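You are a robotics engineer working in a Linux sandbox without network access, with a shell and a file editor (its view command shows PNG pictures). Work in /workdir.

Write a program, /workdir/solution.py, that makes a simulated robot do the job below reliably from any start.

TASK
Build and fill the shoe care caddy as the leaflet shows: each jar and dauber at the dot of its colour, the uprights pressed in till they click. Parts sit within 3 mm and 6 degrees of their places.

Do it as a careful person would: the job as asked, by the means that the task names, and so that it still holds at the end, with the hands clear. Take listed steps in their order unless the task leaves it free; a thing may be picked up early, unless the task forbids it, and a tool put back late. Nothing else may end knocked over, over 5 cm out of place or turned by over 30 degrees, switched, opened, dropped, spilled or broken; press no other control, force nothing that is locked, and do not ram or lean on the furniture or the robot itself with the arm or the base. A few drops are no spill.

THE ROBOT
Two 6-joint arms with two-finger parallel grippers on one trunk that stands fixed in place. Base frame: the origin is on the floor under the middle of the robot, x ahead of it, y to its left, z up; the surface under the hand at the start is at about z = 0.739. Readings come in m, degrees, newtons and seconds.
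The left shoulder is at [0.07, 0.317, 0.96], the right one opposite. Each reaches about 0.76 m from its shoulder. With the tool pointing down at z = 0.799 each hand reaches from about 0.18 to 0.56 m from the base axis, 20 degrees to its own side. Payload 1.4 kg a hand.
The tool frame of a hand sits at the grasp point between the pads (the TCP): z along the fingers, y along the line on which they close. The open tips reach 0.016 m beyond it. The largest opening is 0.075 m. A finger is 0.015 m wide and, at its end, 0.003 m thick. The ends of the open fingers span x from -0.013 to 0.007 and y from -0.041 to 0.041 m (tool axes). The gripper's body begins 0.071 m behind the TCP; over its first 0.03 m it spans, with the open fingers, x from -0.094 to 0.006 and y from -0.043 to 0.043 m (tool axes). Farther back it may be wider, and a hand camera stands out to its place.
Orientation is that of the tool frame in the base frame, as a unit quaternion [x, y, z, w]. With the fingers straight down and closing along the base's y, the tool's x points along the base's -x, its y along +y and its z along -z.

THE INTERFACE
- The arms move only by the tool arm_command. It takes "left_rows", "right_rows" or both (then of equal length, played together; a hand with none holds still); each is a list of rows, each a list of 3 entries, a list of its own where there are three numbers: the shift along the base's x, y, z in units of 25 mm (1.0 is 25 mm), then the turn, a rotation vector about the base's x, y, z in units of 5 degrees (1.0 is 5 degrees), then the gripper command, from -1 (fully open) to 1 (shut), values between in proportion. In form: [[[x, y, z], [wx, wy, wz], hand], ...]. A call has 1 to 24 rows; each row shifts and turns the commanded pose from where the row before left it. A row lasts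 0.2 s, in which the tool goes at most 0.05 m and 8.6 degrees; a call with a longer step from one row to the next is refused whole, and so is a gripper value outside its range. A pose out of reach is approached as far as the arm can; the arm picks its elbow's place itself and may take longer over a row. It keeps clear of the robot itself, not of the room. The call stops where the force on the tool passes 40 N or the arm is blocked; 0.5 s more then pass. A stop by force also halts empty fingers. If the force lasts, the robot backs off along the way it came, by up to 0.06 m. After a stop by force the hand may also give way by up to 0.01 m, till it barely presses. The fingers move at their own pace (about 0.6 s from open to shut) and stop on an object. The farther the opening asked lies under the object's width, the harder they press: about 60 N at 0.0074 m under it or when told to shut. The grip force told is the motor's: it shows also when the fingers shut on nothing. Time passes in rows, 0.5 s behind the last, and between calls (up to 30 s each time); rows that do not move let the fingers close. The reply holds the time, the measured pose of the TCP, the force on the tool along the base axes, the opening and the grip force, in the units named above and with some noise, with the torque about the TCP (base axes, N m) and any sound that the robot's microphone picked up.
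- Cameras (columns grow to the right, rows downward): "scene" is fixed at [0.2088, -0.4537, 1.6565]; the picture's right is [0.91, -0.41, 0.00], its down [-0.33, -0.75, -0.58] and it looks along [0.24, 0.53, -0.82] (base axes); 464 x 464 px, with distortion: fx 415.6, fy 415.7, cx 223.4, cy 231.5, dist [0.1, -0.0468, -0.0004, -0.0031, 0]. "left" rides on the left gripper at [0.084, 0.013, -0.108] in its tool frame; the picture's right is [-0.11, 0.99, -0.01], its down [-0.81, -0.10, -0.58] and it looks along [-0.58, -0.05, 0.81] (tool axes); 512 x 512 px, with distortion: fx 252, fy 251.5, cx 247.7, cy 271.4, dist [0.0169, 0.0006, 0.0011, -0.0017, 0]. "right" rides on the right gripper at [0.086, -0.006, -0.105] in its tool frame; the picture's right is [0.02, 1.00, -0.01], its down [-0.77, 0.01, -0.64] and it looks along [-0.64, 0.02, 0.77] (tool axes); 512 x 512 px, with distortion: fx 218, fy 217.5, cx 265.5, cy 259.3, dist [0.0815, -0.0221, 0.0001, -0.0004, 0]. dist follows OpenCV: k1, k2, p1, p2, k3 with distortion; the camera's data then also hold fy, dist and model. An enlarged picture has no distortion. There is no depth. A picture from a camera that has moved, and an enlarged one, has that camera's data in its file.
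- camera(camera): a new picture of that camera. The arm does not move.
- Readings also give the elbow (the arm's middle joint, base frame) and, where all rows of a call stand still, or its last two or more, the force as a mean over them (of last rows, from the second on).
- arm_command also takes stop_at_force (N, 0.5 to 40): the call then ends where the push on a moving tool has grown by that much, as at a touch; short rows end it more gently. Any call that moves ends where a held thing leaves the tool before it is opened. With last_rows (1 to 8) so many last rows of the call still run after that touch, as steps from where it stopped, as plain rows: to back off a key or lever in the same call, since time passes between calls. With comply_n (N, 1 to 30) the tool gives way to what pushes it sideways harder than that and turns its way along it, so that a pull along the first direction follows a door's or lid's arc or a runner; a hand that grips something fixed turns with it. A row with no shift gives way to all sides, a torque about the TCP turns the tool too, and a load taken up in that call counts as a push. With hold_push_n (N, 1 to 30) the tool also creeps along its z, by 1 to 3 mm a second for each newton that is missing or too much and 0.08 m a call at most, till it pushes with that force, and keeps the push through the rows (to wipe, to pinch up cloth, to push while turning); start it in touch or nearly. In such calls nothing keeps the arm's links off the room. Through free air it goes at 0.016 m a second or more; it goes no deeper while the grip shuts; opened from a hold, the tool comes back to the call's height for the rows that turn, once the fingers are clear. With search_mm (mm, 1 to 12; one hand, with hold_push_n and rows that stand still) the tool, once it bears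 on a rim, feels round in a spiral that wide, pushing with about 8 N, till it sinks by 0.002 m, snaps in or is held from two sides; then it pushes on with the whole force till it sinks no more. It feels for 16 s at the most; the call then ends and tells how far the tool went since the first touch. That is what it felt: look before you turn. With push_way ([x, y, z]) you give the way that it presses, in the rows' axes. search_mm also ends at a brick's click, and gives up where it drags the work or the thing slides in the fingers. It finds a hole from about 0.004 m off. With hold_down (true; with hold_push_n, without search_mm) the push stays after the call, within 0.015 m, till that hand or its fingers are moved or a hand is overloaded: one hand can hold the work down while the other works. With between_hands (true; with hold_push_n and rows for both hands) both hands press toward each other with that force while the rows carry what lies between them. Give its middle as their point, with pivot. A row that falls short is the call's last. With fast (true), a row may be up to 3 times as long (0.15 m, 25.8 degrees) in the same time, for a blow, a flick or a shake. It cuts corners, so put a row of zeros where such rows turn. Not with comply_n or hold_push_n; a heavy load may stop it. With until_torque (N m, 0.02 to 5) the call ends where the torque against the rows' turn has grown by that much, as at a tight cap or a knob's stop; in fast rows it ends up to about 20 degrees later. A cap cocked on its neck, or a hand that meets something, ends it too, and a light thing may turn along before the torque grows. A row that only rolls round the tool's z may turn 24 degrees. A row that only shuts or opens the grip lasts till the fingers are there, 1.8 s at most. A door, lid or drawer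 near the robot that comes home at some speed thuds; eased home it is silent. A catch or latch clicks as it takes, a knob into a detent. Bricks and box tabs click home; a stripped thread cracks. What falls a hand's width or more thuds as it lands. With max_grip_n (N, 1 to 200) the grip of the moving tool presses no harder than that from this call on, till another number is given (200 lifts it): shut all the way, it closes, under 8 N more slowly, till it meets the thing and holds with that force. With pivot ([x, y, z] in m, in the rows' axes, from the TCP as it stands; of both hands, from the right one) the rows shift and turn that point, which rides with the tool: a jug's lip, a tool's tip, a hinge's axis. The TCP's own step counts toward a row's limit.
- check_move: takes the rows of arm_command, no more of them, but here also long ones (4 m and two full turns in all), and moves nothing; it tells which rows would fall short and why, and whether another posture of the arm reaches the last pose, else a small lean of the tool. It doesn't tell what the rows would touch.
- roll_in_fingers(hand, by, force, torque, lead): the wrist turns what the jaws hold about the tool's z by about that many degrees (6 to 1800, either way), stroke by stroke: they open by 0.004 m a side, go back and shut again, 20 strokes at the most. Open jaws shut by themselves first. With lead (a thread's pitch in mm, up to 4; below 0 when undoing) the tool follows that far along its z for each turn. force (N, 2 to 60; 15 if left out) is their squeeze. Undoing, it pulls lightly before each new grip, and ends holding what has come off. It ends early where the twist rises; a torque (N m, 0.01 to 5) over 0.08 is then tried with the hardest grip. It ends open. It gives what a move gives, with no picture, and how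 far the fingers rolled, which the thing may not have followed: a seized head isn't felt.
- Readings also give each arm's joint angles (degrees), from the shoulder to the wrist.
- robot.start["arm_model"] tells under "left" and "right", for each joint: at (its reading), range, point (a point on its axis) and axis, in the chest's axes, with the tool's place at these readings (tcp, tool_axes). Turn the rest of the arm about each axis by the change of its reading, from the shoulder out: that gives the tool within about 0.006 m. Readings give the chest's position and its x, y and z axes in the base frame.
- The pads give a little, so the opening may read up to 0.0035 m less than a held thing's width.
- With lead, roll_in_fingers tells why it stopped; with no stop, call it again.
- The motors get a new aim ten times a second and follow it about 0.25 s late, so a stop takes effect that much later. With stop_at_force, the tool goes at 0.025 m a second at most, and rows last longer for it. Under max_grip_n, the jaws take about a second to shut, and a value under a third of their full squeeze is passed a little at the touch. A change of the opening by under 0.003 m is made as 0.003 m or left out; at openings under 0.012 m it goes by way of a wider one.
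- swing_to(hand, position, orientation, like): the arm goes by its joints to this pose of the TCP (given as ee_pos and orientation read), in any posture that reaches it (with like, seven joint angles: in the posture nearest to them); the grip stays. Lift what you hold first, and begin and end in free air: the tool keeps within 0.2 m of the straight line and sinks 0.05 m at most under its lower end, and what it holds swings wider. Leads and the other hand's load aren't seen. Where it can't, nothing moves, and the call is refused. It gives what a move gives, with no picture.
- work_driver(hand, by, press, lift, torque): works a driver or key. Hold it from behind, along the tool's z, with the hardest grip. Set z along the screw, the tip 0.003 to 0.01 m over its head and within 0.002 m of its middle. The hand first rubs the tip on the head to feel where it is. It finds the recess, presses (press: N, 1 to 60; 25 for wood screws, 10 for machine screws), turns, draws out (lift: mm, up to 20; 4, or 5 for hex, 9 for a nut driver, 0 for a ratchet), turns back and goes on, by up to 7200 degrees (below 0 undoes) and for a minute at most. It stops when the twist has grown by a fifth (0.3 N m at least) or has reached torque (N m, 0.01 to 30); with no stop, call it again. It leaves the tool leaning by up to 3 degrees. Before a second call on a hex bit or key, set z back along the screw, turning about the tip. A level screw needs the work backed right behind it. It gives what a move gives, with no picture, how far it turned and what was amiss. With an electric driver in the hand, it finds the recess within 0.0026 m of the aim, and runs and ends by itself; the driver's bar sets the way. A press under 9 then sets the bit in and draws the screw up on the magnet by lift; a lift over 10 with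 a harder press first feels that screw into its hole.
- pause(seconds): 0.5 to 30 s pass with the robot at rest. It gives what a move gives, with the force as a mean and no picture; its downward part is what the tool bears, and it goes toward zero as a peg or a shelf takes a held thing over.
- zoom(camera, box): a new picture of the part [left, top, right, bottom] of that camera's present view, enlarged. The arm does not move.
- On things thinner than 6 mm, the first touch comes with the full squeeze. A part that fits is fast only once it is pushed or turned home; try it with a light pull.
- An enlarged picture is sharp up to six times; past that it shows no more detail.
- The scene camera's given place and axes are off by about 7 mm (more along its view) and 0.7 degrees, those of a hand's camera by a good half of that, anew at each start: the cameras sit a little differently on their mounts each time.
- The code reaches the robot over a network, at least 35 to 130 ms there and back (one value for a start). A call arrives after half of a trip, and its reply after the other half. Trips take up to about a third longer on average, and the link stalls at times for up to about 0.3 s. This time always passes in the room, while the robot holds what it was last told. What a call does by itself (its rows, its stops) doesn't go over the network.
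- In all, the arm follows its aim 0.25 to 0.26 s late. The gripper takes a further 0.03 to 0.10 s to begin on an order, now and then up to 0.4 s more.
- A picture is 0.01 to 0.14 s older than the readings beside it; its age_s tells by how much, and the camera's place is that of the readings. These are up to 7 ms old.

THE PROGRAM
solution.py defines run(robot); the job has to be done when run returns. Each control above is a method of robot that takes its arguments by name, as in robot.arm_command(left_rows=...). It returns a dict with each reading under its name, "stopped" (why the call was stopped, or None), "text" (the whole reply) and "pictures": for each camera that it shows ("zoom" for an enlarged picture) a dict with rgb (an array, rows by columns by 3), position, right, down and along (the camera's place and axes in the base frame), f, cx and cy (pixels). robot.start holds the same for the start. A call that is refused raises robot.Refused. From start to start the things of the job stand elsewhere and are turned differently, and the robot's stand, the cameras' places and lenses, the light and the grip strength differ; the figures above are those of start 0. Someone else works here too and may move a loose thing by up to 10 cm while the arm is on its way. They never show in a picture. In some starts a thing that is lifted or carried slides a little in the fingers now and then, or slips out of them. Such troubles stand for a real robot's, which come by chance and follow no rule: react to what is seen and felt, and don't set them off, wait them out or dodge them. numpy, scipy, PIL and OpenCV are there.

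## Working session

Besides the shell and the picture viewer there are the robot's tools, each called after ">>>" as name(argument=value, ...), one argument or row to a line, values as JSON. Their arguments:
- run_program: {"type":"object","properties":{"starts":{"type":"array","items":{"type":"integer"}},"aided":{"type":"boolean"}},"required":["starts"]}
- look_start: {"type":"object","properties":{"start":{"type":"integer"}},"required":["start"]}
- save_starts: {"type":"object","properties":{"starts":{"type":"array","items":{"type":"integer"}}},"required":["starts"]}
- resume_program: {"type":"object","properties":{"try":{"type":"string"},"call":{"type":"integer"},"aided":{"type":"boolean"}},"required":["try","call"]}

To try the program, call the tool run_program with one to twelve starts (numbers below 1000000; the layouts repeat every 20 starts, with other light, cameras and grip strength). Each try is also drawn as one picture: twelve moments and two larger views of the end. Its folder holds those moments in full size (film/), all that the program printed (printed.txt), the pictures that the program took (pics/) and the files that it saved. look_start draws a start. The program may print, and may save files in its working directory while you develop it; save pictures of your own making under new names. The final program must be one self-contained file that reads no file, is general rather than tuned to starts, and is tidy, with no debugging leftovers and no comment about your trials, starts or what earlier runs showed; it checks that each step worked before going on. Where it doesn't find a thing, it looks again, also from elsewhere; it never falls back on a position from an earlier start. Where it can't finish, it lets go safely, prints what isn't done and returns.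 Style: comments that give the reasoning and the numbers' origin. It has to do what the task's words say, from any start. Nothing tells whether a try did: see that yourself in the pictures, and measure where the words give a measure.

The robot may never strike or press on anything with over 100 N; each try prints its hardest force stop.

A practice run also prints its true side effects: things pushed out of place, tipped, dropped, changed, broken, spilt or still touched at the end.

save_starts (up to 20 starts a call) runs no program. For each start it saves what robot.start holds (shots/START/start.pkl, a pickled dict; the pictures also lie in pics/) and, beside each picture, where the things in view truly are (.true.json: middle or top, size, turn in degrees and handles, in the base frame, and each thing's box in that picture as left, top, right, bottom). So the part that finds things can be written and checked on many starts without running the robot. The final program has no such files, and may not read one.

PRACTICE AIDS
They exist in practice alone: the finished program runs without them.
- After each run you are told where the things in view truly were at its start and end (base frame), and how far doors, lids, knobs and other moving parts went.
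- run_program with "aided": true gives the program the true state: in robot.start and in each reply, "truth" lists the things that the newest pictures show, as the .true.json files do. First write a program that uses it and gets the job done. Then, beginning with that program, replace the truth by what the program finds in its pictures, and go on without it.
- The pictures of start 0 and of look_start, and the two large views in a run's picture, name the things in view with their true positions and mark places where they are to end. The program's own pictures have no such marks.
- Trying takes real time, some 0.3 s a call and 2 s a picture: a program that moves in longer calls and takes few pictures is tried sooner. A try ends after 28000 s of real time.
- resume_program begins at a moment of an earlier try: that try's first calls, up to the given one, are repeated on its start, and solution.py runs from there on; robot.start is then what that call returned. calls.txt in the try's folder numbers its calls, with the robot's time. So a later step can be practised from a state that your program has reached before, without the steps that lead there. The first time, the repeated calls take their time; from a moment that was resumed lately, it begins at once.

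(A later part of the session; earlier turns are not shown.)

```bash
cd /workdir && cat src/75_seat.py src/80_job.py
```

```text
# ------------------------------------------------------------------------------------------------
# Seating. The fits leave half a millimetre, less than the arms can be trusted for, so both cameras
# measure the part against the box at every step.
# ------------------------------------------------------------------------------------------------
# Jaws centre and square what they hold; it is free only to shift and turn between the pads.
CREEP_SPREAD = spread((1.5, 0.3, 1.5), (0.3, 2, 0.3))      # from one look to the next
GRIP_SPREAD = spread((2.5, 1.2, 2.5), (1, 3, 1))           # as it was taken
SLIP_SPREAD = spread((7, 1.2, 7), (1, 12, 1))              # when it has slid in the fingers
BOX_SPREAD = spread((2, 2, 0.01), (0.001, 0.001, 1))
SEATED_SPREAD = spread(0.8, 0.7)
LOADED_CAMERA_SPREAD = spread(2, 0.5)


class Watch:
    """A picture from each hand, with the box and the given parts in it fitted to both."""

    def __init__(self, room, points, parts):
        self.room = room
        self.views = {arm: arm.look_at(points, 0.035) for arm in room.arms}
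        self.cameras = {arm: Link(view.pose, LOADED_CAMERA_SPREAD) for arm, view in self.views.items()}
        for widening, tries in ((1, 1), (4, 12)):
            self.box = Link(room.box.pose, widening * BOX_SPREAD)
            self.chains = {room.box: [self.box]} | {part: self.seated_chain(part) for part in parts}
            if best_of(tries, self.box, self.links(), lambda: self.fit(3 * MM, *self.chains), 0.7) > 0.5:
                return
        raise Trouble("the box is not where it was")

    def seated_chain(self, part, widening=1):
        return [self.box, Link(inverse(self.room.box.pose) @ seat_of(self.room, part), widening * SEATED_SPREAD)]

    def links(self):
        return [*self.cameras.values(), *(chain[-1] for chain in self.chains.values())]

    def fit(self, tolerance, *judged):
        """Fits all things together, and returns the match of those to be judged."""
        hiding = {self.room.stand, *self.room.things(), *(arm.held for arm in self.views if arm.held)}
        self.sights = sights = {thing: [Sight(view, thing.shape, self.cameras[arm], chain, hiding - {thing})
                          for arm, view in self.views.items()] for thing, chain in self.chains.items()}
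        fit(sum(sights.values(), []), tolerance)
        return match([sight for thing in judged for sight in sights[thing]])

    def add(self, part, chain, tries, enough):
        """Fits one more part, which hangs on this chain of links. Returns its match."""
        self.chains[part] = chain
        best_of(tries, chain[-1], self.links(), lambda: self.fit(2 * MM, part), enough)
        part.pose = chain[0].pose @ chain[1].pose
        return self.fit(0.8 * MM, part)

    def add_held(self, arm, sigmas, enough=0.9):
        """Fits the part in a hand, allowing it ever more freedom till it matches well enough."""
        part, to_camera = arm.held, inverse(self.views[arm].pose) @ arm.tool
        results = []
        for sigma in sigmas:
            grip = Link(to_camera @ part.in_hand, sigma, to_camera @ shift(PAD * MM * UP))
            tries = 40 if sigma is SLIP_SPREAD else 6
            # More freedom always matches a little better, so it has to earn its place.
            results.append((self.add(part, [self.cameras[arm], grip], tries, enough) - 0.04 * len(results), grip))
            if results[-1][0] > enough - 0.1:
                break
        grip = max(results, key=lambda result: result[0])[1]
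        edges = self.add(part, [self.cameras[arm], grip], 1, enough)
        if edges < 0.35:
            raise Trouble(f"the {part.name} does not sit in the hand as it did")
        part.in_hand = inverse(to_camera) @ grip.pose
        return edges

    def note_poses(self):
        for thing, chain in self.chains.items():
            thing.pose = functools.reduce(np.matmul, [link.pose for link in chain])


def seat_of(room, part):
    """The part's seat, turned to whichever of the poses that look alike is nearest to the part's."""
    seat = room.box.pose @ part.goal
    turn, count = heading(inverse(seat) @ part.pose), len(part.kind.turns)
    if count <= 2:
        turn = np.rint(turn * count / (2 * np.pi)) * 2 * np.pi / count
    return seat @ spin(Z, turn)


def is_in_place(room, part):
    """The task allows 3 mm and 6 degrees; a quarter of that is kept for the measuring error.

    Height is what the cameras measure worst, and a part that was felt to bear has no error in it.
    """
    middle = shift(part.shape.middle)
    miss = difference(seat_of(room, part) @ middle, part.pose @ middle)
    return length(miss[:3] * (1, 1, 0.6)) < 2.25 * MM and length(miss[3:]) < 4.5 * DEG


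def leading_end(part):
    return part.shape.corners[part.shape.corners[:, Z] < 0.5 * MM]


def carry_to_seat(room, arm):
    """Posts the other hand to watch, and brings the part over its seat."""
    part, entry, grip = arm.held, arm.held.kind.entry, present_grip(arm)
    seat = seat_stop(room, part, grip, room.box.pose, []).pose_for((room.arms.index(arm), 0))
    poses = seat @ shift(np.outer((entry, 0, entry + HOVER), UP))
    postures = arm.joints_for(np.vstack([poses @ grip["holding"], seat @ grip["holding"] @ BACKED_OFF]))
    points = np.vstack([part.kind.balls[::3, :3], np.resize(leading_end(part), (len(part.kind.balls) // 2, 3))])
    go_and_view(room, arm.other, apply(poses[0], points + 2 * MM * UP),
                eyes=[(arm.frames(postures[0])[-1] @ arm.mount)[:3, 3]],
                other=arm.balls(np.vstack([postures, arm.joints]), arm.width))
    room.travel(arm, postures[2])
    arm.settle(poses[2] @ grip["holding"][0], 2 * MM)


class Fitting:
    """A held part on its way into its seat. Heights count from the seat, along the way in."""

    def __init__(self, room, arm):
        self.room, self.arm, self.part = room, arm, arm.held
        self.entry, self.play = self.part.kind.entry, self.part.kind.play
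        self.free_lead = arm.lead
        self.edges = 1.0
        self.look(GRIP_SPREAD)

    def look(self, sigma=CREEP_SPREAD):
        room, part = self.room, self.part
        part.pose = self.arm.tool @ part.in_hand
        watch = self.watch = Watch(room, part.corners, part.mates)
        self.edges = watch.add_held(self.arm, [sigma, SLIP_SPREAD], self.edges - 0.08)
        watch.note_poses()
        # The mates have play in their own seats, and the part has to follow their tops.
        strays = [place(mate.pose - seat_of(room, mate), mate.shape.size * UP) for mate in part.mates]
        self.seat = shift(np.mean(strays or [0 * UP], 0)) @ seat_of(room, part)
        offsets = apply(inverse(self.seat) @ part.pose, leading_end(part)) - leading_end(part)
        self.height, self.aside = offsets[:, Z].mean(), length(offsets[:, :2]).max()

    def tool_for(self, height):
        """Counted from the part as it was seen, so that the arm's remaining error drops out."""
        way = inverse(self.part.pose) @ self.seat @ shift(height * UP)
        return self.arm.tool @ self.part.in_hand @ way @ inverse(self.part.in_hand)

    def push(self):
        """The lead that contact has built up, in the seat's axes; 10 mm are 3 to 7 N."""
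        return (self.arm.lead - self.free_lead)[:3] @ self.seat[:3, :3]

    def relax(self):
        self.arm.play([advance(self.arm.stated_tool, self.free_lead)])

    def line_up(self, height, play):
        """Friction makes fine moves hunt, so a few corrections are as good as many."""
        self.arm.settle(self.tool_for(height + 3 * MM))
        self.free_lead = self.arm.lead
        self.look()
        for _ in range(3):
            if self.aside > play:
                self.arm.settle(self.tool_for(height), 0.5 * MM)
                self.look()

    def wiggle(self, radius):
        """Three circles across the way in; they find the opening, and break the friction."""
        angles = np.linspace(0, 6 * np.pi, 23)
        steps = spin(Z, angles)[:, :3, X] * radius * np.abs(np.sin(angles / 6))[:, None] ** 0.5
        self.arm.play(shift(steps @ self.seat[:3, :3].T) @ self.arm.aim)

    def push_in(self, bottom):
        """Goes in by steps. False if the part hangs up before it is down to the given height."""
        # A peg has no floor under it, so it is aimed at its place and not beyond.
        deepest, stalls = 0 if self.part.kind.name == "peg" else -2 * MM, 0
        for _ in range(25):
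            before = self.height
            self.arm.glide(self.tool_for(max(self.height - 5 * MM, deepest)), 2.5 * MM)
            self.look()
            if self.height < 0.5 * MM or (self.height < bottom and self.push()[Z] < -4 * MM):
                return True
            if self.height > max(before - MM, bottom):
                self.wiggle((3 + 1.5 * stalls) * MM)
                self.look()
            stalls = stalls + 1 if self.height > max(before - MM, bottom) else 0
            if stalls > 2 or length(self.push()[:2]) > 10 * MM or self.push()[Z] < -20 * MM:
                break
        return self.height < bottom

    def centre(self):
        """No walls guide a jar or the brush, so it is corrected while it barely clears the floor."""
        floor = self.height
        self.look()
        for allowed in np.linspace(1, 2, 10) * MM:
            if self.aside < allowed and self.height < floor + 2.5 * MM:
                break
            self.arm.settle(self.tool_for(floor + 0.6 * MM), 0.5 * MM)
            self.look()

    def press_till_click(self, clicks):
        """A push fit takes up to about 25 N, and the robot stops a call at 40 N."""
        for force in (10, 16, 22, 28, 33, 33):
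            if self.arm.clicks == clicks:
                self.arm.play([self.arm.pressing(self.arm.joints, -each * UP) for each in (force - 3, force)])
            if self.arm.clicks == clicks and force > 25:
                self.wiggle(3 * MM)
        # Ease off in stages, or the wrist swings back.
        self.arm.play([advance(self.arm.stated_tool, share * self.arm.lead) for share in (0.7, 0.4, 0.1)])
        return self.arm.clicks > clicks


def seat_part(room, arm):
    """Puts the held part in, lets go, and looks whether it sits right."""
    fitting, part, clicks = Fitting(room, arm), arm.held, arm.clicks
    # An upright's catch holds it about 1.5 mm up until it is pressed.
    has_catch = part.kind.name == "upright"
    bottom = {"upright": 3.5, "peg": 1.8}.get(part.kind.name, 2.5) * MM
    for _ in range(4):
        fitting.line_up(fitting.entry + 2.5 * MM, fitting.play)
        if fitting.push_in(bottom):
            break
        fitting.relax()
    else:
        arm.settle(fitting.tool_for(fitting.entry + HOVER), 3 * MM)
        raise Trouble(f"the {part.name} hangs up {fitting.height / MM:.0f} mm short of its seat")
    fast = not has_catch or fitting.press_till_click(clicks)
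    fitting.relax()
    if part.kind.name in ("jar", "brush"):
        fitting.centre()
    part.tie_to(room.box)
    let_go(arm)

    watch = Watch(room, part.corners, part.mates)
    edges = watch.add(part, [watch.box, Link(part.local, 2 * SEATED_SPREAD)], 6, 0.85)
    watch.note_poses()
    print("SEATED", round(edges, 2), (twist(inverse(seat_of(room, part)) @ part.pose) / spread(1, 1)).round(1), fast)
    if edges < 0.35 or not is_in_place(room, part):
        raise Trouble(f"the {part.name} does not sit in its place")
    if not fast:
        raise Trouble(f"the {part.name} did not click")
    part.done = True
# ------------------------------------------------------------------------------------------------
# The job.
# ------------------------------------------------------------------------------------------------
def dot_colours(room, views, dots):
    """The creams' names for three dots: red, brown and black are ever less red, in any light."""
    redness = []
    for dot in dots:
        points = apply(room.box.pose, circle(dot, 2.0) * room.scale * MM)
        redness.append(np.median([tint(view.colours_at(points))[:, 0]
                                  for view in best_views(views, points + MM * UP, [room.box], 5)]))
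    return [CREAMS[rank] for rank in np.argsort(np.argsort(redness)[::-1])]


def list_parts(room, views):
    """The parts in the leaflet's order, each with its place in the box."""
    kinds = kinds_of_parts(room.scale)
    pose, room.box = room.box.pose, Part(kinds["box"])
    room.box.pose = pose
    jars = dot_colours(room, views, [(x, JAR_Y, BOX_FLOOR) for x in DOT_X])
    daubers = dot_colours(room, views, [(x + SMALL_DOT_OFFSET, DAUBER_Y, BOX_HEIGHT) for x in DOT_X])

    def part(name, x, y, z=0.0, colour=None, turn=np.eye(4)):
        return Part(kinds[name], colour, shift(np.array([x, y, BOX_FLOOR + z]) * room.scale * MM) @ turn)

    spine = part("long divider", 0, SPINE_Y)
    ribs = [part("short divider", x, SPINE_Y - SHORT_SLOT_Y) for x in (-SHORT_X, SHORT_X)]
    filling = [part("brush", 0, BRUSH_Y),
               *[part("jar", x, JAR_Y, colour=colour) for x, colour in zip(DOT_X, jars)],
               *[part("dauber", x, DAUBER_Y, colour=colour) for x, colour in zip(DOT_X, daubers)]]
    uprights = [part("upright", x, SPINE_Y) for x in (-MORTISE_X, MORTISE_X)]
    bar = part("bar", 0, SPINE_Y, SHOULDER)
    pegs = [part("peg", x, SPINE_Y + PEG_TIP_Y, PEG_HOLE, turn=ON_SIDE) for x in (-MORTISE_X, MORTISE_X)]
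    bar.mates = uprights
    for rib, peg, upright in zip(ribs, pegs, uprights):
        rib.mates, peg.mates = [spine], [upright]
    return [spine, *ribs, *filling, *uprights, bar, *pegs]


def get_ready(room):
    """Calibrates the arms and finds the box, the parts and the free table."""
    for arm in room.arms:
        # Shut jaws hide the least. Straight up is the one way known to be free.
        arm.opening = 4 * MM
        arm.play([shift(UP * max(0, room.table + 0.26 - arm.aim[Z, 3])) @ arm.aim])
    for arm in room.arms:
        room.park(arm)
    views = calibrate(room)
    learn_table_colour(room, views)
    room.parts = list_parts(room, views)
    find_walls(room, Overview(room, views))
    look_everywhere(room, views, 4)


def place_box(room):
    for leg in plan_box_move(room):
        slide(room, room.box, leg._replace(start=room.box.pose))
        if not look_closely(room, room.box, 6):
            raise Trouble("the box is not where it was left")


def advance_part(room, part):
    """Takes a part one leg further on its way into the box."""
    if part.pose is None:
        raise Trouble(f"the {part.name} is not to be seen")
    holder = next((arm for arm in room.arms if arm.held is part), None)
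    cost, leg = plan_carry(room, part, holder)
    print("PLAN", round(cost, 1), leg.arm.name, leg.end is not None)
    if cost > 4 and not holder and len(part.kind.holds) and (draw := plan_draw(room, part)):
        slide(room, part, draw)
        stray = 20
    elif np.isinf(cost):
        raise Trouble(f"there is no way to bring the {part.name} to its place")
    else:
        if not holder:
            pick_up(room, part, leg)
        if leg.end is None:
            carry_to_seat(room, leg.arm)
            seat_part(room, leg.arm)
            return
        put_down(room, part, leg)
        stray = 5
    if not look_closely(room, part, stray):
        raise Trouble(f"the {part.name} is not where it was left")


def recover(room, failures):
    """Frees the hands and looks at everything anew; the more often it has failed, the closer."""
    for arm in room.arms:
        back_away(room, arm)
    for arm in room.arms:
        # A grip that keeps failing is given up, so that the part is taken anew.
        if arm.held and failures % 3 == 0:
            set_aside(room, arm)
    look_everywhere(room, [], min(3 + failures, 6))


def build(room):
    """Takes the leaflet's steps in their order. Gives up when one of them has failed eight times."""
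    failures, legs = collections.Counter(), collections.Counter()
    troubled = box_placed = False
    while part := next((part for part in room.parts if not part.done), None):
        try:
            if troubled:
                recover(room, failures[part])
                troubled = False
            elif not box_placed:
                box_placed = True
                place_box(room)
            else:
                legs[part] += 1
                advance_part(room, part)
        except Trouble as trouble:
            print(f"Trouble: {trouble}.")
            failures[part] += 1
            troubled = True
        if failures[part] == 8 or legs[part] == 20:
            return


def run(robot):
    room = Room(robot)
    for _ in range(3):
        try:
            get_ready(room)
            build(room)
            break
        except Trouble as trouble:
            print(f"Trouble: {trouble}.")
    for step, arm in itertools.product((back_away, set_aside, Room.park), room.arms):
        with contextlib.suppress(Trouble):
            if arm.held or step is not set_aside:
                step(room, arm)
    missing = [part.name for part in room.parts if not part.done] if room.parts else ["all parts"]
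    print(f"Not done: {', '.join(missing)}." if missing else "The caddy is built and filled.")
```

```bash
cd /workdir && cat src/60_find.py
```

```text
# ------------------------------------------------------------------------------------------------
# Finding the parts: colour tells where one may be, and its edges prove it and place it.
# ------------------------------------------------------------------------------------------------
# Typical looks, lit and shaded, taken from pictures: tint (red, blue) and log brightness, each less
# the table's in the same picture, which takes out the light's and the camera's cast.
LOOKS = {"table": [(0, 0, 0), (0, 0, -0.5)],
         "pale": [(0.14, 0.07, 0.2), (0.13, 0.05, -0.3)],
         "black": [(0.12, 0.08, -1.25), (0.13, 0, -2.2)],
         "wood": [(0.35, -0.2, 0.25), (0.46, -0.33, 0), (0.47, -0.42, -0.4), (0.48, -0.53, -1)],
         "dark wood": [(0.33, 0, -0.35), (0.42, -0.12, -0.6), (0.35, -0.15, -1.1)],
         "brown": [(0.58, -0.24, -0.1), (0.66, -0.42, -0.4), (0.65, -0.25, -0.9)],
         "red": [(1, 0.1, -0.2), (1.35, 0.25, -0.1), (1.5, 0.25, -0.8)],
         "blue": [(-0.3, 0.5, -0.4)]}
PAINTS = list(LOOKS)
UNSEEN = 0
# The right shape in the right place matches to 0.8 and more, a wrong one to 0.6 at most.
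FOUND = 0.7
# Tall things hide others, and a small one could be seen in a piece of a large one.
SEARCH_ORDER = ("upright", "bar", "brush", "jar", "dauber", "long divider", "short divider", "peg")
CELL_PLACES = MAP_ORIGIN + CELL * np.moveaxis(np.indices(MAP_CELLS), 0, -1)


def learn_table_colour(room, views):
    """Each camera's colour for the table, from a circle round the box, most of which is bare."""
    points = circle(room.box.pose[:3, 3], room.box.shape.radius + 0.02)
    for arm in room.arms:
        colours = np.vstack([view.colours_at(points)[view.shows(points)]
                             for view in views if view.arm is arm])
        arm.table_tint = np.median(tint(colours), 0)
        arm.table_light = np.median(colours.max(1))


def paint_labels(room, view):
    """For every second pixel, a bit for each paint that it may have; the robot is blanked out."""
    rgb = view.rgb[::2, ::2]
    tints, light = tint(rgb) - view.arm.table_tint, rgb.max(-1) + np.float32(4)
    bare = length(tints) < 0.08
    usual = np.percentile(light[bare], 60) if bare.mean() > 0.05 else view.arm.table_light
    # Shade changes the brightness about five times as much as the tint.
    features = np.dstack([tints, 0.2 * np.log(light / usual)])
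    misses = np.array([np.min([length(features - np.float32(look) * np.float32((1, 1, 0.2)))
                               for look in looks], 0) for looks in LOOKS.values()])
    # Woods differ among themselves as much as from the brown cream, so a near second counts too.
    slack = np.reshape([0.12 * (paint in ("wood", "brown")) for paint in PAINTS], (-1, 1, 1))
    labels = np.packbits(misses <= misses.min(0) + slack, axis=0, bitorder="little")[0]
    coarse = np.arange(3, view.size, 8)
    blocked = ~in_sight(view.pose[:3, 3], view.on_level(grid(coarse, coarse), room.table + 0.02),
                        view.balls, [room.stand])
    blocked = ndimage.binary_dilation(blocked.reshape(len(coarse), -1).T, iterations=2)
    labels[cv2.resize(blocked.astype(np.uint8), labels.shape) > 0] = UNSEEN
    return labels


class Overview:
    """Views laid over each other on level planes. They agree where a surface lies in the plane."""

    def __init__(self, room, views):
        self.room, self.views = room, list(views)
        for view in views:
            if view.labels is None:
                view.labels = paint_labels(room, view)

    def layer(self, view, height, hiding):
        """The view's labels on the map cells at this height, but for those behind the given things."""
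        plane = np.array([(0, CELL, 0, 0), (CELL, 0, 0, 0), (*MAP_ORIGIN, height, 1)]).T
        local = (inverse(view.pose) @ plane)[:3]
        lens = np.array([(view.focal, 0, view.centre[0]), (0, view.focal, view.centre[1]), (0, 0, 2)])
        layer = cv2.warpPerspective(view.labels, lens @ local, MAP_CELLS[::-1], borderValue=UNSEEN,
                                    flags=cv2.INTER_NEAREST | cv2.WARP_INVERSE_MAP)
        rows, columns = np.ogrid[:MAP_CELLS[0], :MAP_CELLS[1]]
        layer[local[Z, 0] * columns < -local[Z, 1] * rows - local[Z, 2]] = UNSEEN   # behind the camera
        eye = view.pose[:3, 3]
        for corners in (apply(thing.pose, solid) for thing in hiding for solid in thing.shape.solids):
            if height < corners[:, Z].max() < eye[Z] - 0.01:
                stretch = (eye[Z] - height) / (eye[Z] - np.maximum(corners[:, 2:], height))
                fill_cells(layer, eye + stretch * (corners - eye), UNSEEN)
        return layer

    def share(self, paint, heights, hiding, if_unseen):
        """For each map cell, the share of the views that see this paint there at all these heights."""
        layers = np.array([[self.layer(view, height, hiding) for height in heights] for view in self.views])
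        return (((layers >> PAINTS.index(paint) & 1).all(1).sum(0, np.float32) + 0.5 * if_unseen)
                / ((layers != UNSEEN).all(1).sum(0, np.float32) + 0.5))

    def guesses(self, part, rest, count):
        """The likeliest poses for a part resting this way, with a score of up to 1 for each."""
        shape = part.shape
        rest = shift(place(rest, shape.middle) * (-1, -1, 0) + self.room.table * UP) @ rest
        reach = np.arange(-int(shape.radius / CELL) - 6, int(shape.radius / CELL) + 7) * CELL
        plan = grid(reach, reach)

        def inside(height, paint=None):
            points = apply(inverse(rest), np.c_[plan, np.full(len(plan), height)])
            chosen = [paint in (None, each) for each in shape.paints]
            return (shape.distances(points)[:, chosen] < 0).any(1)

        # Cut each piece a little under its top: its paint should fill the cut and end at its rim.
        # On that plane its sides smear towards the camera, and on a lower one away from it, so what
        # both planes have in common is the cut alone.
        floor = self.room.table + part.kind.rack * part.racked
        spans = [np.maximum(apply(rest, solid)[:, Z], floor) for solid in shape.solids]
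        hiding, cuts = self.room.things([part]), []
        for paint, top, bottom in {(paint, round(z.max(), 3), round(z.min(), 3))
                                   for paint, z in zip(shape.paints, spans) if paint}:
            high = max(top - 4 * MM, (top + bottom) / 2)
            cut = inside(high, paint)
            if (cut & ~inside(high + 8 * MM)).sum() > 0.25 * cut.sum():
                away = ndimage.distance_transform_edt(~cut.reshape(len(reach), -1)).ravel() * CELL
                share = self.share(part.colour if paint == "cream" else paint,
                                   (high, max(bottom + top - high, high - 20 * MM)), hiding, 0.35)
                cuts.append((share, plan[cut], plan[(away > 4 * MM) & (away < 10 * MM)]))

        # Only places that put the largest cut's middle on the right paint are scored.
        share, cut, _ = max(cuts, key=lambda each: len(each[1]))
        stride = 1 if len(cut) < 400 else 2
        likely = (ndimage.maximum_filter(share, 3) > 0.4) & ~footprints(hiding, 0)
        places = CELL_PLACES[::stride, ::stride][likely[::stride, ::stride]]
        places = places[beyond(self.room.table_edges, places) < 0.05]
        alike = len(part.kind.turns) if abs(rest[Z, Z]) > 0.99 else 1
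        yaws = np.arange(0, 2 * np.pi / alike, min(4 * MM / shape.radius, 10 * DEG))
        found = []
        for turn in spin(Z, yaws[:1] if alike > 2 else yaws):
            middles = places - turn[:2, :2] @ cut.mean(0)
            scores = np.mean([sign * 2 * plane[cells_at(middles[:, None] + probes[::len(probes) // 40 + 1]
                                                        @ turn[:2, :2].T)].mean(1)
                              for plane, *both in cuts for sign, probes in zip((1, -1), both)], 0)
            for _ in range(count if len(scores) else 0):
                best = np.argmax(scores)
                found.append((scores[best], shift((*middles[best], 0)) @ turn @ rest))
                scores[length(middles - middles[best]) < 0.02] = 0
        guesses = []
        for score, pose in sorted(found, key=lambda guess: -guess[0]):
            if score > 0.15 and all(length(place(pose - other, shape.middle)) > 0.02 for _, other in guesses):
                guesses.append((score, pose))
        return guesses[:count]


def best_views(views, points, hiding, count):
    """The views that show the points largest, from sides as different as may be."""
    rays = np.array([view.pose[:3, 3] for view in views]) - points.mean(0)
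    worth = np.array([view.shows(points, hiding).mean() ** 2 * view.focal for view in views]) / length(rays)
    chosen = []
    while len(chosen) < count and worth.max() > 0:
        best = np.argmax(worth)
        chosen.append(views[best])
        worth *= np.minimum(length(unit(rays) - unit(rays[best])) / 0.4 + 0.05, 1)
        worth[best] = 0
    return chosen


def fit_resting(room, part, views, millimetres, tries):
    """Fits a resting part that is about so far off its pose. Returns the match and the pose.

    From one view, the pose is such that the part lies right for that view's hand, errors and all.
    """
    hiding = room.things(but=[part]) + [room.stand]
    views = best_views(views, apply(part.pose, part.kind.balls[:, :3]), hiding, 5)
    if not views:
        return 0, part.pose
    # Parts in a rack have a little play, and a round part shows no turn about its own axis.
    loose = 1.5 if part.kind.rack else 0.3
    reach = length((part.corners - part.middle)[:, :2]).max()
    yaw = 0.1 if len(part.kind.turns) > 2 and abs(part.pose[Z, Z]) > 0.9 else millimetres * MM / reach / DEG
    link = Link(part.pose, spread((millimetres, millimetres, loose), (loose, loose, yaw)), shift(part.middle))
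    cameras = [Link(view.pose, CAMERA_SPREAD) for view in views]

    def fit_once(tolerance):
        sights = [Sight(view, part.shape, camera, [link], hiding, room.table + part.kind.rack * part.racked + MM)
                  for view, camera in zip(views, cameras)]
        fit(sights, tolerance, 0.5 * MM)
        return match(sights)

    best_of(tries, link, [link, *cameras], lambda: fit_once(np.clip(millimetres / 2, 3, 10) * MM), 0.85)
    if any(length(place(link.pose, part.shape.middle) - thing.middle) < 6 * MM for thing in hiding
           if thing is not room.box):
        return 0, part.pose         # that is another part, which is known already
    return fit_once(MM), (views[0].pose @ inverse(cameras[0].pose) @ link.pose if len(views) == 1 else link.pose)


def find_walls(room, overview):
    """Walls stand at the table's edges, so the arms keep above the table and the robot's stand."""
    # A wall may look green in spots; only wide patches that most views agree on count as table.
    patches, _ = ndimage.label(ndimage.binary_opening(overview.share("table", [room.table], room.things(), room.bare) > 0.6,
                                                      iterations=5))
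    sure = (patches > 0) & (np.bincount(patches.ravel())[patches] * CELL ** 2 > 0.01)
    top = np.vstack([CELL_PLACES[sure], *[circle(thing.middle, 0.06)[:, :2] for thing in room.things()]])
    room.table_edges = ConvexHull(top).equations
    room.walls = ConvexHull(np.vstack([top, FREE_AT_FIRST])).equations


def footprints(things, margin):
    """The map cells that lie under these things or within the margin of them."""
    outside = np.ones(MAP_CELLS, np.uint8)
    for thing in things:
        fill_cells(outside, thing.corners, 0)
    return cv2.distanceTransform(outside, cv2.DIST_L2, 5) <= margin / CELL


def map_clutter(room, overview):
    """Whatever is neither bare table nor a part of the kit is in the way."""
    racked = [part for part in room.things() if part.racked and part.kind.rack]
    bare = ndimage.binary_opening(overview.share("table", [room.table], room.things(), room.bare) > 0.2, iterations=2)
    bare = ndimage.binary_closing(bare | footprints(room.things(racked), 15 * MM), iterations=3)
    # No view reaches the table right behind a part; a patch that ends there is taken to be bare.
    patches, _ = ndimage.label(~bare)
    away = ~footprints(room.things(racked), 0.07) | footprints(racked, 0)
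    room.bare = bare | ~np.isin(patches, patches[away])
    # Heights are not seen. Rods and boards lie under 35 mm; a wide patch may be the standing leaflet.
    heights = np.minimum(35 * MM + ndimage.distance_transform_edt(~room.bare) * CELL, TALLEST)
    for part in sorted(racked, key=lambda part: part.kind.rack):
        room.racks[footprints([part], 45 * MM)] = part.kind.rack
    room.clutter = ndimage.maximum_filter(np.where(room.racks, room.racks, heights) * ~room.bare, 5)


def close_views(room, part, count=2):
    """Enlarged views of a part from different sides."""
    arm = min(room.free_arms(), key=lambda arm: length(part.middle - arm.shoulder))
    room.park(arm.other)
    points, views = apply(part.pose, part.kind.balls[:, :3]), []
    for _ in range(count):
        go_and_view(room, arm, points, [part], [view.pose[:3, 3] for view in views])
        views.append(arm.look_at(points, 0.03))
    return views


def slot_evidence(room, part, views):
    """Above zero if a short divider's slot shows at the end where its pose has it, else below.

    Through the slot one sees the rack or the table, unlike the wood on both sides of it.
    """
    evidence = 0.0
    for view in views:
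        face = np.sign(place(inverse(part.pose), view.pose[:3, 3])[X]) * DIVIDER_THICKNESS / 2
        spots = grid([face], SHORT_SLOT_Y + np.array([-5.8, -1.7, 0, 1.7, 5.8]), (11.5, 12.3, 13.1))
        ends = [apply(part.pose, spots * (1, end, 1) * room.scale * MM) for end in (1, -1)]
        if view.shows(np.vstack(ends), room.things([part])).all():
            for sign, points in zip((1, -1), ends):
                colours = np.log(view.colours_at(points) + 8).reshape(5, 3, 3).mean(1)
                evidence += sign * length(colours[1:4, None] - colours[[0, 4]]).min(1).mean()
    return evidence


def look_closely(room, part, millimetres, other_views=()):
    """Whether the part rests within about that distance of its pose, which is then corrected."""
    views = close_views(room, part)
    for reach in (millimetres, 2 * millimetres + 3):
        edges, pose = fit_resting(room, part, [*views, *other_views], reach, min(3 * reach, 60))
        if edges > FOUND:
            break
    print("CLOSE", part.name, round(edges, 2), (difference(part.pose, pose) / spread(1, 1)).round()[[0, 1, 5]])
    if edges > FOUND:
        part.pose = pose
        if part.kind.name == "short divider" and not part.done and slot_evidence(room, part, views) < 0:
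            part.pose = pose @ spin(Z, np.pi)
    return edges > FOUND


def find_part(room, overview, part, rests):
    """Whether a close look bears out one of the places that the overview suggests for the part."""
    candidates = []
    for rest in rests:
        part.racked = rest is part.kind.rests[0]
        # Colour does not tell how a standing upright is turned, nor which way round the box is.
        unclear = {"upright": range(0, 180, 30), "box": (0, 180)} if rest[Z, Z] > 0.9 else {}
        turns = spin(Z, np.radians(unclear.get(part.kind.name, [0])))
        for colour, guess in overview.guesses(part, rest, 4):
            fits = []
            for part.pose in guess @ turns:
                fits.append(fit_resting(room, part, overview.views, 3, 1 + 2 // len(turns)))
            edges, pose = max(fits, key=lambda each: each[0])
            # The kit is laid out round its box; far things are more likely to be something else.
            candidates.append((colour + edges - 0.5 * length(part.middle - room.box.middle), pose, part.racked))
    for _, part.pose, part.racked in sorted(candidates, key=lambda candidate: -candidate[0])[:3]:
        with contextlib.suppress(Trouble):
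            if look_closely(room, part, 3, overview.views):
                return True
    return False


def is_there(room, overview, part):
    edges, pose = fit_resting(room, part, overview.views, 3, 3)
    if edges > FOUND:
        part.pose = pose
    return edges > FOUND or look_closely(room, part, 6)


def take_stock(room, views):
    """Checks where everything is, finds what is not there, and maps the free table."""
    overview, box_pose = Overview(room, views), room.box.pose
    find_walls(room, overview)
    if not (is_there(room, overview, room.box) or find_part(room, overview, room.box, room.box.kind.rests)):
        room.box.pose = box_pose
        raise Trouble("the box is not to be found")
    for part in room.things(but=[room.box]):
        if not is_there(room, overview, part):
            part.box, part.pose, part.done = None, None, False
    for rests in (slice(1), slice(None)):       # first as they were laid out, then fallen over too
        for part in sorted(room.parts, key=lambda part: SEARCH_ORDER.index(part.kind.name)):
            if part.pose is None and not find_part(room, overview, part, part.kind.rests[rests]):
                part.pose = None
    find_walls(room, overview)
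    map_clutter(room, overview)


def look_everywhere(room, views, count):
    """Surveys the table and takes stock; from more places if a part is still missing."""
    for _ in range(2):
        take_stock(room, survey(room, views, count))
        if all(part.pose is not None for part in room.parts):
            break
```

```bash
cd /workdir && cat src/20_shapes.py src/30_vision.py
```

```text
# ------------------------------------------------------------------------------------------------
# Shapes: convex pieces to test clearance and lines of sight, and edges to match with pictures.
# ------------------------------------------------------------------------------------------------
# A piece is bounded along these directions: exact for a block, a twelve-sided prism for a cylinder.
BOUNDS = np.vstack([spin(Z, np.arange(6) * 30 * DEG)[:, :3, X], UP])
EDGE_STEP = 1.5 * MM


class Piece:
    """A part of a shape, in mm. An edge is its two ends and the normals of its two faces."""

    def __init__(self, solids, edges):
        self.solids = solids
        self.edges = np.array(edges, float)
        self.paint = "wood"

    def painted(self, paint):
        self.paint = paint
        return self


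def blocks(added, removed=()):
    """Blocks (x0, x1, y0, y1, z0, z1), less those removed, with the creases that result."""
    spans = np.sort(np.array([*added, *removed], float).reshape(-1, 3, 2), axis=2)
    cuts = [np.unique(spans[:, axis].round(6)) for axis in (X, Y, Z)]
    middles = np.stack(np.meshgrid(*[(c[1:] + c[:-1]) / 2 for c in cuts], indexing="ij"), -1)
    filled = np.zeros(middles.shape[:3], bool)
    for index, span in enumerate(spans):
        filled[((middles > span[:, 0]) & (middles < span[:, 1])).all(-1)] = index < len(added)

    # A grid line is a crease where the four cells round it do not make a flat face.
    edges = []
    for axis, u, v in ((X, Y, Z), (Y, X, Z), (Z, X, Y)):
        cells = np.pad(np.moveaxis(filled, axis, -1), 1).astype(int)
        crease = cells[1:, 1:] + cells[:-1, :-1] != cells[1:, :-1] + cells[:-1, 1:]
        change = np.diff(crease.astype(int))
        for (i, j, first), (_, _, last) in zip(np.argwhere(change > 0), np.argwhere(change < 0)):
            edge = np.zeros((4, 3))
            edge[:2, axis] = cuts[axis][[first, last]]
            edge[:2, u], edge[:2, v] = cuts[u][i], cuts[v][j]
            edges.append(edge)

    # Cover the filled cells with few blocks, each grown as far as it will go.
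    solids, uncovered = [], filled.copy()
    while uncovered.any():
        low = np.argwhere(uncovered)[0]
        high = low + 1
        for axis, (end, step) in itertools.product((Z, X, Y), ((high, 1), (low, -1))):
            while (0 <= end[axis] <= filled.shape[axis]
                   and filled[tuple(map(slice, low, high))].all()):
                end[axis] += step
            end[axis] -= step
        uncovered[tuple(map(slice, low, high))] = False
        solids.append(grid(*[c[[a, b]] for c, a, b in zip(cuts, low, high)]))
    return Piece(solids, edges)


def convex(points):
    hull = ConvexHull(points)
    normals = hull.equations[:, :3]
    edges = [[*points[np.delete(hull.simplices[face], corner)], normals[face], normals[other]]
             for (face, corner), other in np.ndenumerate(hull.neighbors)
             if other > face and normals[face] @ normals[other] < 0.9999]
    return Piece([points[hull.vertices]], edges)


def circle(centre, radius, axis=Z):
    return centre + radius * spin(axis, np.arange(32) * np.pi / 16)[:, :3, (axis + 1) % 3]


def turned(*profile):
    """A convex body turned about z, from its (radius, height) pairs."""
    return convex(np.vstack([circle(height * UP, radius) for radius, height in profile]))


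def ring(centre, radius, axis=Z):
    """The rim of a hole or of a painted dot."""
    points = circle(centre, radius, axis)
    return Piece([], np.stack([points, np.roll(points, 1, 0), 0 * points, 0 * points], 1))


class Shape:
    """Pieces joined and brought to metres at the scale of this kit."""

    def __init__(self, scale, *pieces):
        self.solids = [solid * scale * MM for piece in pieces for solid in piece.solids]
        self.paints = [piece.paint for piece in pieces for _ in piece.solids]
        self.slabs = np.array([np.sort(solid @ BOUNDS.T, axis=0)[[0, -1]] for solid in self.solids])
        self.corners = np.vstack(self.solids)
        self.size = np.ptp(self.corners, axis=0)
        self.middle = self.corners.min(0) + self.size / 2
        self.radius = length(self.corners - self.middle).max()

        edges = np.vstack([piece.edges for piece in pieces])
        starts, runs = edges[:, 0] * scale * MM, (edges[:, 1] - edges[:, 0]) * scale * MM
        counts = np.ceil(length(runs) / EDGE_STEP).astype(int)
        edge = np.repeat(np.arange(len(edges)), counts)
        along = np.concatenate([(np.arange(count) + 0.5) / count for count in counts])
        self.points = starts[edge] + along[:, None] * runs[edge]
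        self.steps = (runs / counts[:, None])[edge]
        self.normals = edges[edge, 2:]
        # Faces that meet at under 50 degrees belong to a curve, which shows only as an outline.
        self.sharp = self.normals.prod(1).sum(1) < np.cos(50 * DEG)
        first_solid = np.cumsum([0] + [len(piece.solids) for piece in pieces[:-1]])
        owner = np.repeat(first_solid, [len(piece.edges) for piece in pieces])[edge]
        self.owner = np.where(self.normals.any((1, 2)), owner, -1)

    def distances(self, points):
        """How far each point is outside each solid at least; negative inside."""
        reach = (points @ BOUNDS.T)[..., None, :]
        return np.maximum(self.slabs[:, 0] - reach, reach - self.slabs[:, 1]).max(-1)

    def crossed(self, eye, points, margin):
        """For each point and solid, whether the line from the point to the eye runs through it."""
        start = (points @ BOUNDS.T)[:, None]
        run = BOUNDS @ eye - start + 1e-12
        near = (self.slabs[:, 0] - margin - start) / run
        far = (self.slabs[:, 1] + margin - start) / run
        enter, leave = np.minimum(near, far).max(-1), np.maximum(near, far).min(-1)
        return (leave > np.maximum(enter, 0)) & (enter < 1)

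    def edges_seen_from(self, eye):
        """Indices of the edge points that show from this place in the shape's own frame."""
        facing = np.einsum("nkj,nj->nk", self.normals, eye - self.points) >= 0
        index = np.flatnonzero(np.where(self.sharp, facing.any(1), facing[:, 0] != facing[:, 1]))
        crossed = self.crossed(eye, self.points[index], -0.1 * MM)
        # A round piece lies inside its own prism; its normals have already told what shows of it.
        crossed &= self.owner[index, None] != np.arange(len(self.solids))
        return index[~crossed.any(1)]
# ------------------------------------------------------------------------------------------------
# Pictures, and the fit of shapes to the edges in them.
# ------------------------------------------------------------------------------------------------
CAMERA_SPREAD = spread(1.2, 0.25)       # of a hand camera's pose once the arm is calibrated


class View:
    """An enlarged picture from a hand's camera; enlarged pictures are free of distortion."""

    def __init__(self, picture, arm):
        self.rgb = cv2.GaussianBlur(np.asarray(picture["rgb"], np.uint8), (0, 0), 0.8)
        self.size = len(self.rgb)
        self.focal = picture["f"]
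        self.centre = np.array([picture["cx"], picture["cy"]])
        self.stated_pose = stated_camera(picture)
        self.arm = arm
        self.postures = [(each, each.joints, each.width) for each in (arm, arm.other)]
        self.labels = None
        self.relocate()

    def relocate(self):
        """Works out, by the present calibration, where the camera and both arms were."""
        self.pose = self.arm.true_camera(self.postures[0][1], self.stated_pose)
        self.balls = np.vstack([arm.balls(joints, width) for arm, joints, width in self.postures])

    def pixels(self, points):
        """Where points given in the camera's frame show."""
        return points[..., :2] / np.maximum(points[..., 2:], MM) * self.focal + self.centre

    def frames(self, pixels):
        return ((pixels > 4) & (pixels < self.size - 5)).all(-1)

    def colours(self, pixels):
        where = np.asarray(pixels, np.float32).reshape(len(pixels), -1, 2)
        found = cv2.remap(self.rgb, where, None, cv2.INTER_LINEAR, borderMode=cv2.BORDER_REPLICATE)
        return found.reshape(pixels.shape[:-1] + (3,)).astype(np.float32)

    def colours_at(self, points):
        return self.colours(self.pixels(apply(inverse(self.pose), points)))

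    def on_level(self, pixels, height):
        """Where the rays through these pixels meet a level plane."""
        rays = np.c_[(pixels - self.centre) / self.focal, np.ones(len(pixels))] @ self.pose[:3, :3].T
        return self.pose[:3, 3] + rays * (height - self.pose[Z, 3]) / np.minimum(rays[:, 2:], -0.05)

    def shows(self, points, things=()):
        """Which points of the room are in the picture and behind neither an arm nor a thing."""
        shown = self.frames(self.pixels(apply(inverse(self.pose), points)))
        shown[shown] = in_sight(self.pose[:3, 3], points[shown], self.balls, things)
        return shown

    def edges_across(self, pixels, normals, reach):
        """The four strongest edges within reach of each pixel along its normal: offset, weight."""
        steps = np.arange(-reach - 2, reach + 3)
        line = pixels[:, None] + steps[:, None] * normals[:, None]
        aside = (normals[:, ::-1] * (-1.5, 1.5))[:, None]
        profile = sum(self.colours(line + side * aside) for side in (-1, 0, 1)) / 3
        slope = length(profile[:, 2:] - profile[:, :-2])
        before, here, after = slope[:, :-2], slope[:, 1:-1], slope[:, 2:]
        contrast = here * ((here > before) & (here >= after)) / (length(profile[:, 2:-2]) + 40)
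        offsets = steps[2:-2] + (before - after) / np.minimum(2 * (before + after) - 4 * here, -1e-6)
        best = np.argsort(-contrast, axis=1)[:, :4]
        # Grain and noise stay near 2 % contrast; an edge between two faces has 10 % or more.
        weights = np.clip((np.take_along_axis(contrast, best, 1) - 0.02) / 0.08, 0, 1)
        return np.take_along_axis(offsets, best, 1), weights


def stated_camera(picture):
    pose = shift(picture["position"])
    axes = np.array([picture["right"], picture["down"], picture["along"]]).T
    pose[:3, :3] = Rotation.from_matrix(axes).as_matrix()
    return pose


def in_sight(eye, points, balls, things=()):
    """Which points have a free line to the eye. 3 mm on each ball close the gaps between them."""
    rays, centres = unit(points - eye), balls[:, :3] - eye
    along = rays @ centres.T
    passes = length(centres) ** 2 - along ** 2 > (balls[:, 3] + 3 * MM) ** 2
    # The balls of the camera's own housing and stalk lie at the eye, out of its view.
    aside = (along < 0) | (along > length(points - eye)[:, None]) | (length(centres) < 0.05)
    free = (passes | aside).all(1)
    for thing in things:
        centre = thing.middle - eye
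        near = free & (length(np.cross(rays, centre)) < thing.shape.radius)
        if near.any():
            local = inverse(thing.pose)
            free[near] = ~thing.shape.crossed(place(local, eye), apply(local, points[near]),
                                              0.7 * MM).any(1)
    return free


class Link:
    """An uncertain pose. Its spread is given in the frame of the pivot, which it turns about."""

    def __init__(self, pose, sigma, pivot=None):
        self.pivot = pose if pivot is None else pivot
        self.rest = inverse(self.pivot) @ pose
        self.sigma = sigma
        self.change = np.zeros(6)

    @property
    def pose(self):
        return self.pivot @ nudge(self.change) @ self.rest


class Sight:
    """The edges of a shape that a view shows.

    camera is the view's own link and chain leads from the room to the shape, so one fit can join
    both cameras, the box and a part that hangs on one camera's hand.
    """

    def __init__(self, view, shape, camera, chain, hiding=(), floor=None):
        self.view, self.camera, self.chain = view, camera, chain
        to_camera = self.frames()[0]
        index = shape.edges_seen_from(inverse(to_camera)[:3, 3])
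        # Keep a point every few pixels, so that far and foreshortened edges count for less.
        ends = [view.pixels(apply(to_camera, shape.points[index] + side * shape.steps[index]))
                for side in (-0.5, 0.5)]
        drawn = np.cumsum(length(ends[1] - ends[0]) * view.frames(ends[0]) * view.frames(ends[1]))
        index = index[np.diff(drawn // max(3.0, drawn.max(initial=0) / 600), prepend=0) > 0]
        shown = view.shows(apply(view.pose @ to_camera, shape.points[index]), hiding)
        if floor is not None:
            shown &= apply(camera.pose @ to_camera, shape.points[index])[:, Z] > floor
        self.points, self.steps = shape.points[index[shown]], shape.steps[index[shown]]
        self.found = np.zeros(len(self.points))

    def frames(self):
        """The shape's frame and each link's pivot, as the camera has them."""
        frame = inverse(self.camera.pose)
        pivots = [(self.camera, -1, frame @ self.camera.pivot @ shift(self.camera.change[:3]))]
        for link in self.chain:
            pivots.append((link, 1, frame @ link.pivot @ shift(link.change[:3])))
            frame = frame @ link.pose
        return frame, pivots

    def search(self, tolerance):
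        """Looks for edges on both sides of where the links now put the shape's."""
        frame = self.frames()[0]
        points = apply(frame, self.points)
        pixels = self.view.pixels(points)
        ahead = self.view.pixels(apply(frame, self.points + 0.1 * self.steps))
        self.normals = unit(ahead - pixels)[:, ::-1] * (1, -1)
        self.per_metre = self.view.focal / max(np.median(points[:, Z]), 0.05)
        self.window = max(tolerance * self.per_metre, 0.7)
        offsets, self.weights = self.view.edges_across(pixels, self.normals,
                                                       int(2.5 * self.window) + 1)
        self.targets = (pixels * self.normals).sum(1)[:, None] + offsets

    def equations(self, links):
        """Weighted misses of the edge points, and how they change with the links."""
        frame, pivots = self.frames()
        points = apply(frame, self.points)
        misses = self.targets - (self.view.pixels(points) * self.normals).sum(1)[:, None]
        belief = self.weights * np.exp(-0.5 * (misses / self.window) ** 2)
        total = belief.sum(1)
        self.found = np.minimum(1.3 * total / (total + 0.3), 1)
        depth = np.maximum(points[:, 2:], MM)
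        inward = -(self.normals * points[:, :2]).sum(1, keepdims=True) / depth
        slope = np.c_[self.normals, inward] * self.view.focal / depth
        rows = np.zeros((len(points), len(links), 6))
        for link, sign, pivot in pivots:
            lever = np.cross(points - pivot[:3, 3], slope)
            rows[:, links.index(link)] += sign * np.c_[slope @ pivot[:3, :3], lever @ pivot[:3, :3]]
        # Neighbouring points share the model's error, so each counts as good to only about 1 mm.
        weight = np.sqrt(self.found / (2 + (MM * self.per_metre) ** 2 + (2 * self.window) ** 2))
        return (rows.reshape(len(points), -1) * weight[:, None],
                (belief * misses).sum(1) / (total + 1e-9) * weight)


def fit(sights, tolerance, finest=0.3 * MM):
    """Moves the links till the edges match, narrowing the search. Returns the information matrix."""
    links = list(dict.fromkeys(link for s in sights for link in (s.camera, *s.chain)))
    sigma = np.concatenate([link.sigma for link in links])
    sights = [sight for sight in sights if len(sight.points)]
    rounds = int(np.ceil(np.log(tolerance / finest) / np.log(1.7))) + 1
    for window in np.geomspace(tolerance, finest, rounds):
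        for sight in sights:
            sight.search(window)
        for _ in range(3):
            information = np.diag(sigma ** -2.0)
            pull = -np.concatenate([link.change for link in links]) / sigma ** 2
            for sight in sights:
                rows, misses = sight.equations(links)
                information += rows.T @ rows
                pull += rows.T @ misses
            for link, step in zip(links, np.linalg.solve(information, pull).reshape(-1, 6)):
                link.change = link.change + step
    return information


def match(sights):
    """The share of the expected edge points that the last fit found; a few points prove nothing.

    Any straight strip has a plank's long edges, so the edges of a rarer direction count for more.
    """
    found = np.concatenate([sight.found for sight in sights])
    ways = np.concatenate([np.abs(sight.steps).argmax(1) for sight in sights])
    weights = (np.bincount(ways)[ways] + 20.0) ** -0.8
    return found @ weights / (weights.sum() + 1e-9) * min(len(found) / 30, 1)


def best_of(tries, link, links, fit_once, enough=0.95):
    """Repeats a fit with one link started at random. Keeps the best one and returns its match.

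    A thin part's two edges look alike, so a single fit may settle on the wrong one.
    """
    start, results = [each.change for each in links], []
    while len(results) < tries and not any(quality > enough for quality, _ in results):
        for each, change in zip(links, start):
            each.change = change
        if results:
            link.change = link.change + RANDOM.normal(size=6) * link.sigma
        results.append((fit_once(), [each.change for each in links]))
    quality, best = max(results, key=lambda result: result[0])
    for each, change in zip(links, best):
        each.change = change
    return quality
```

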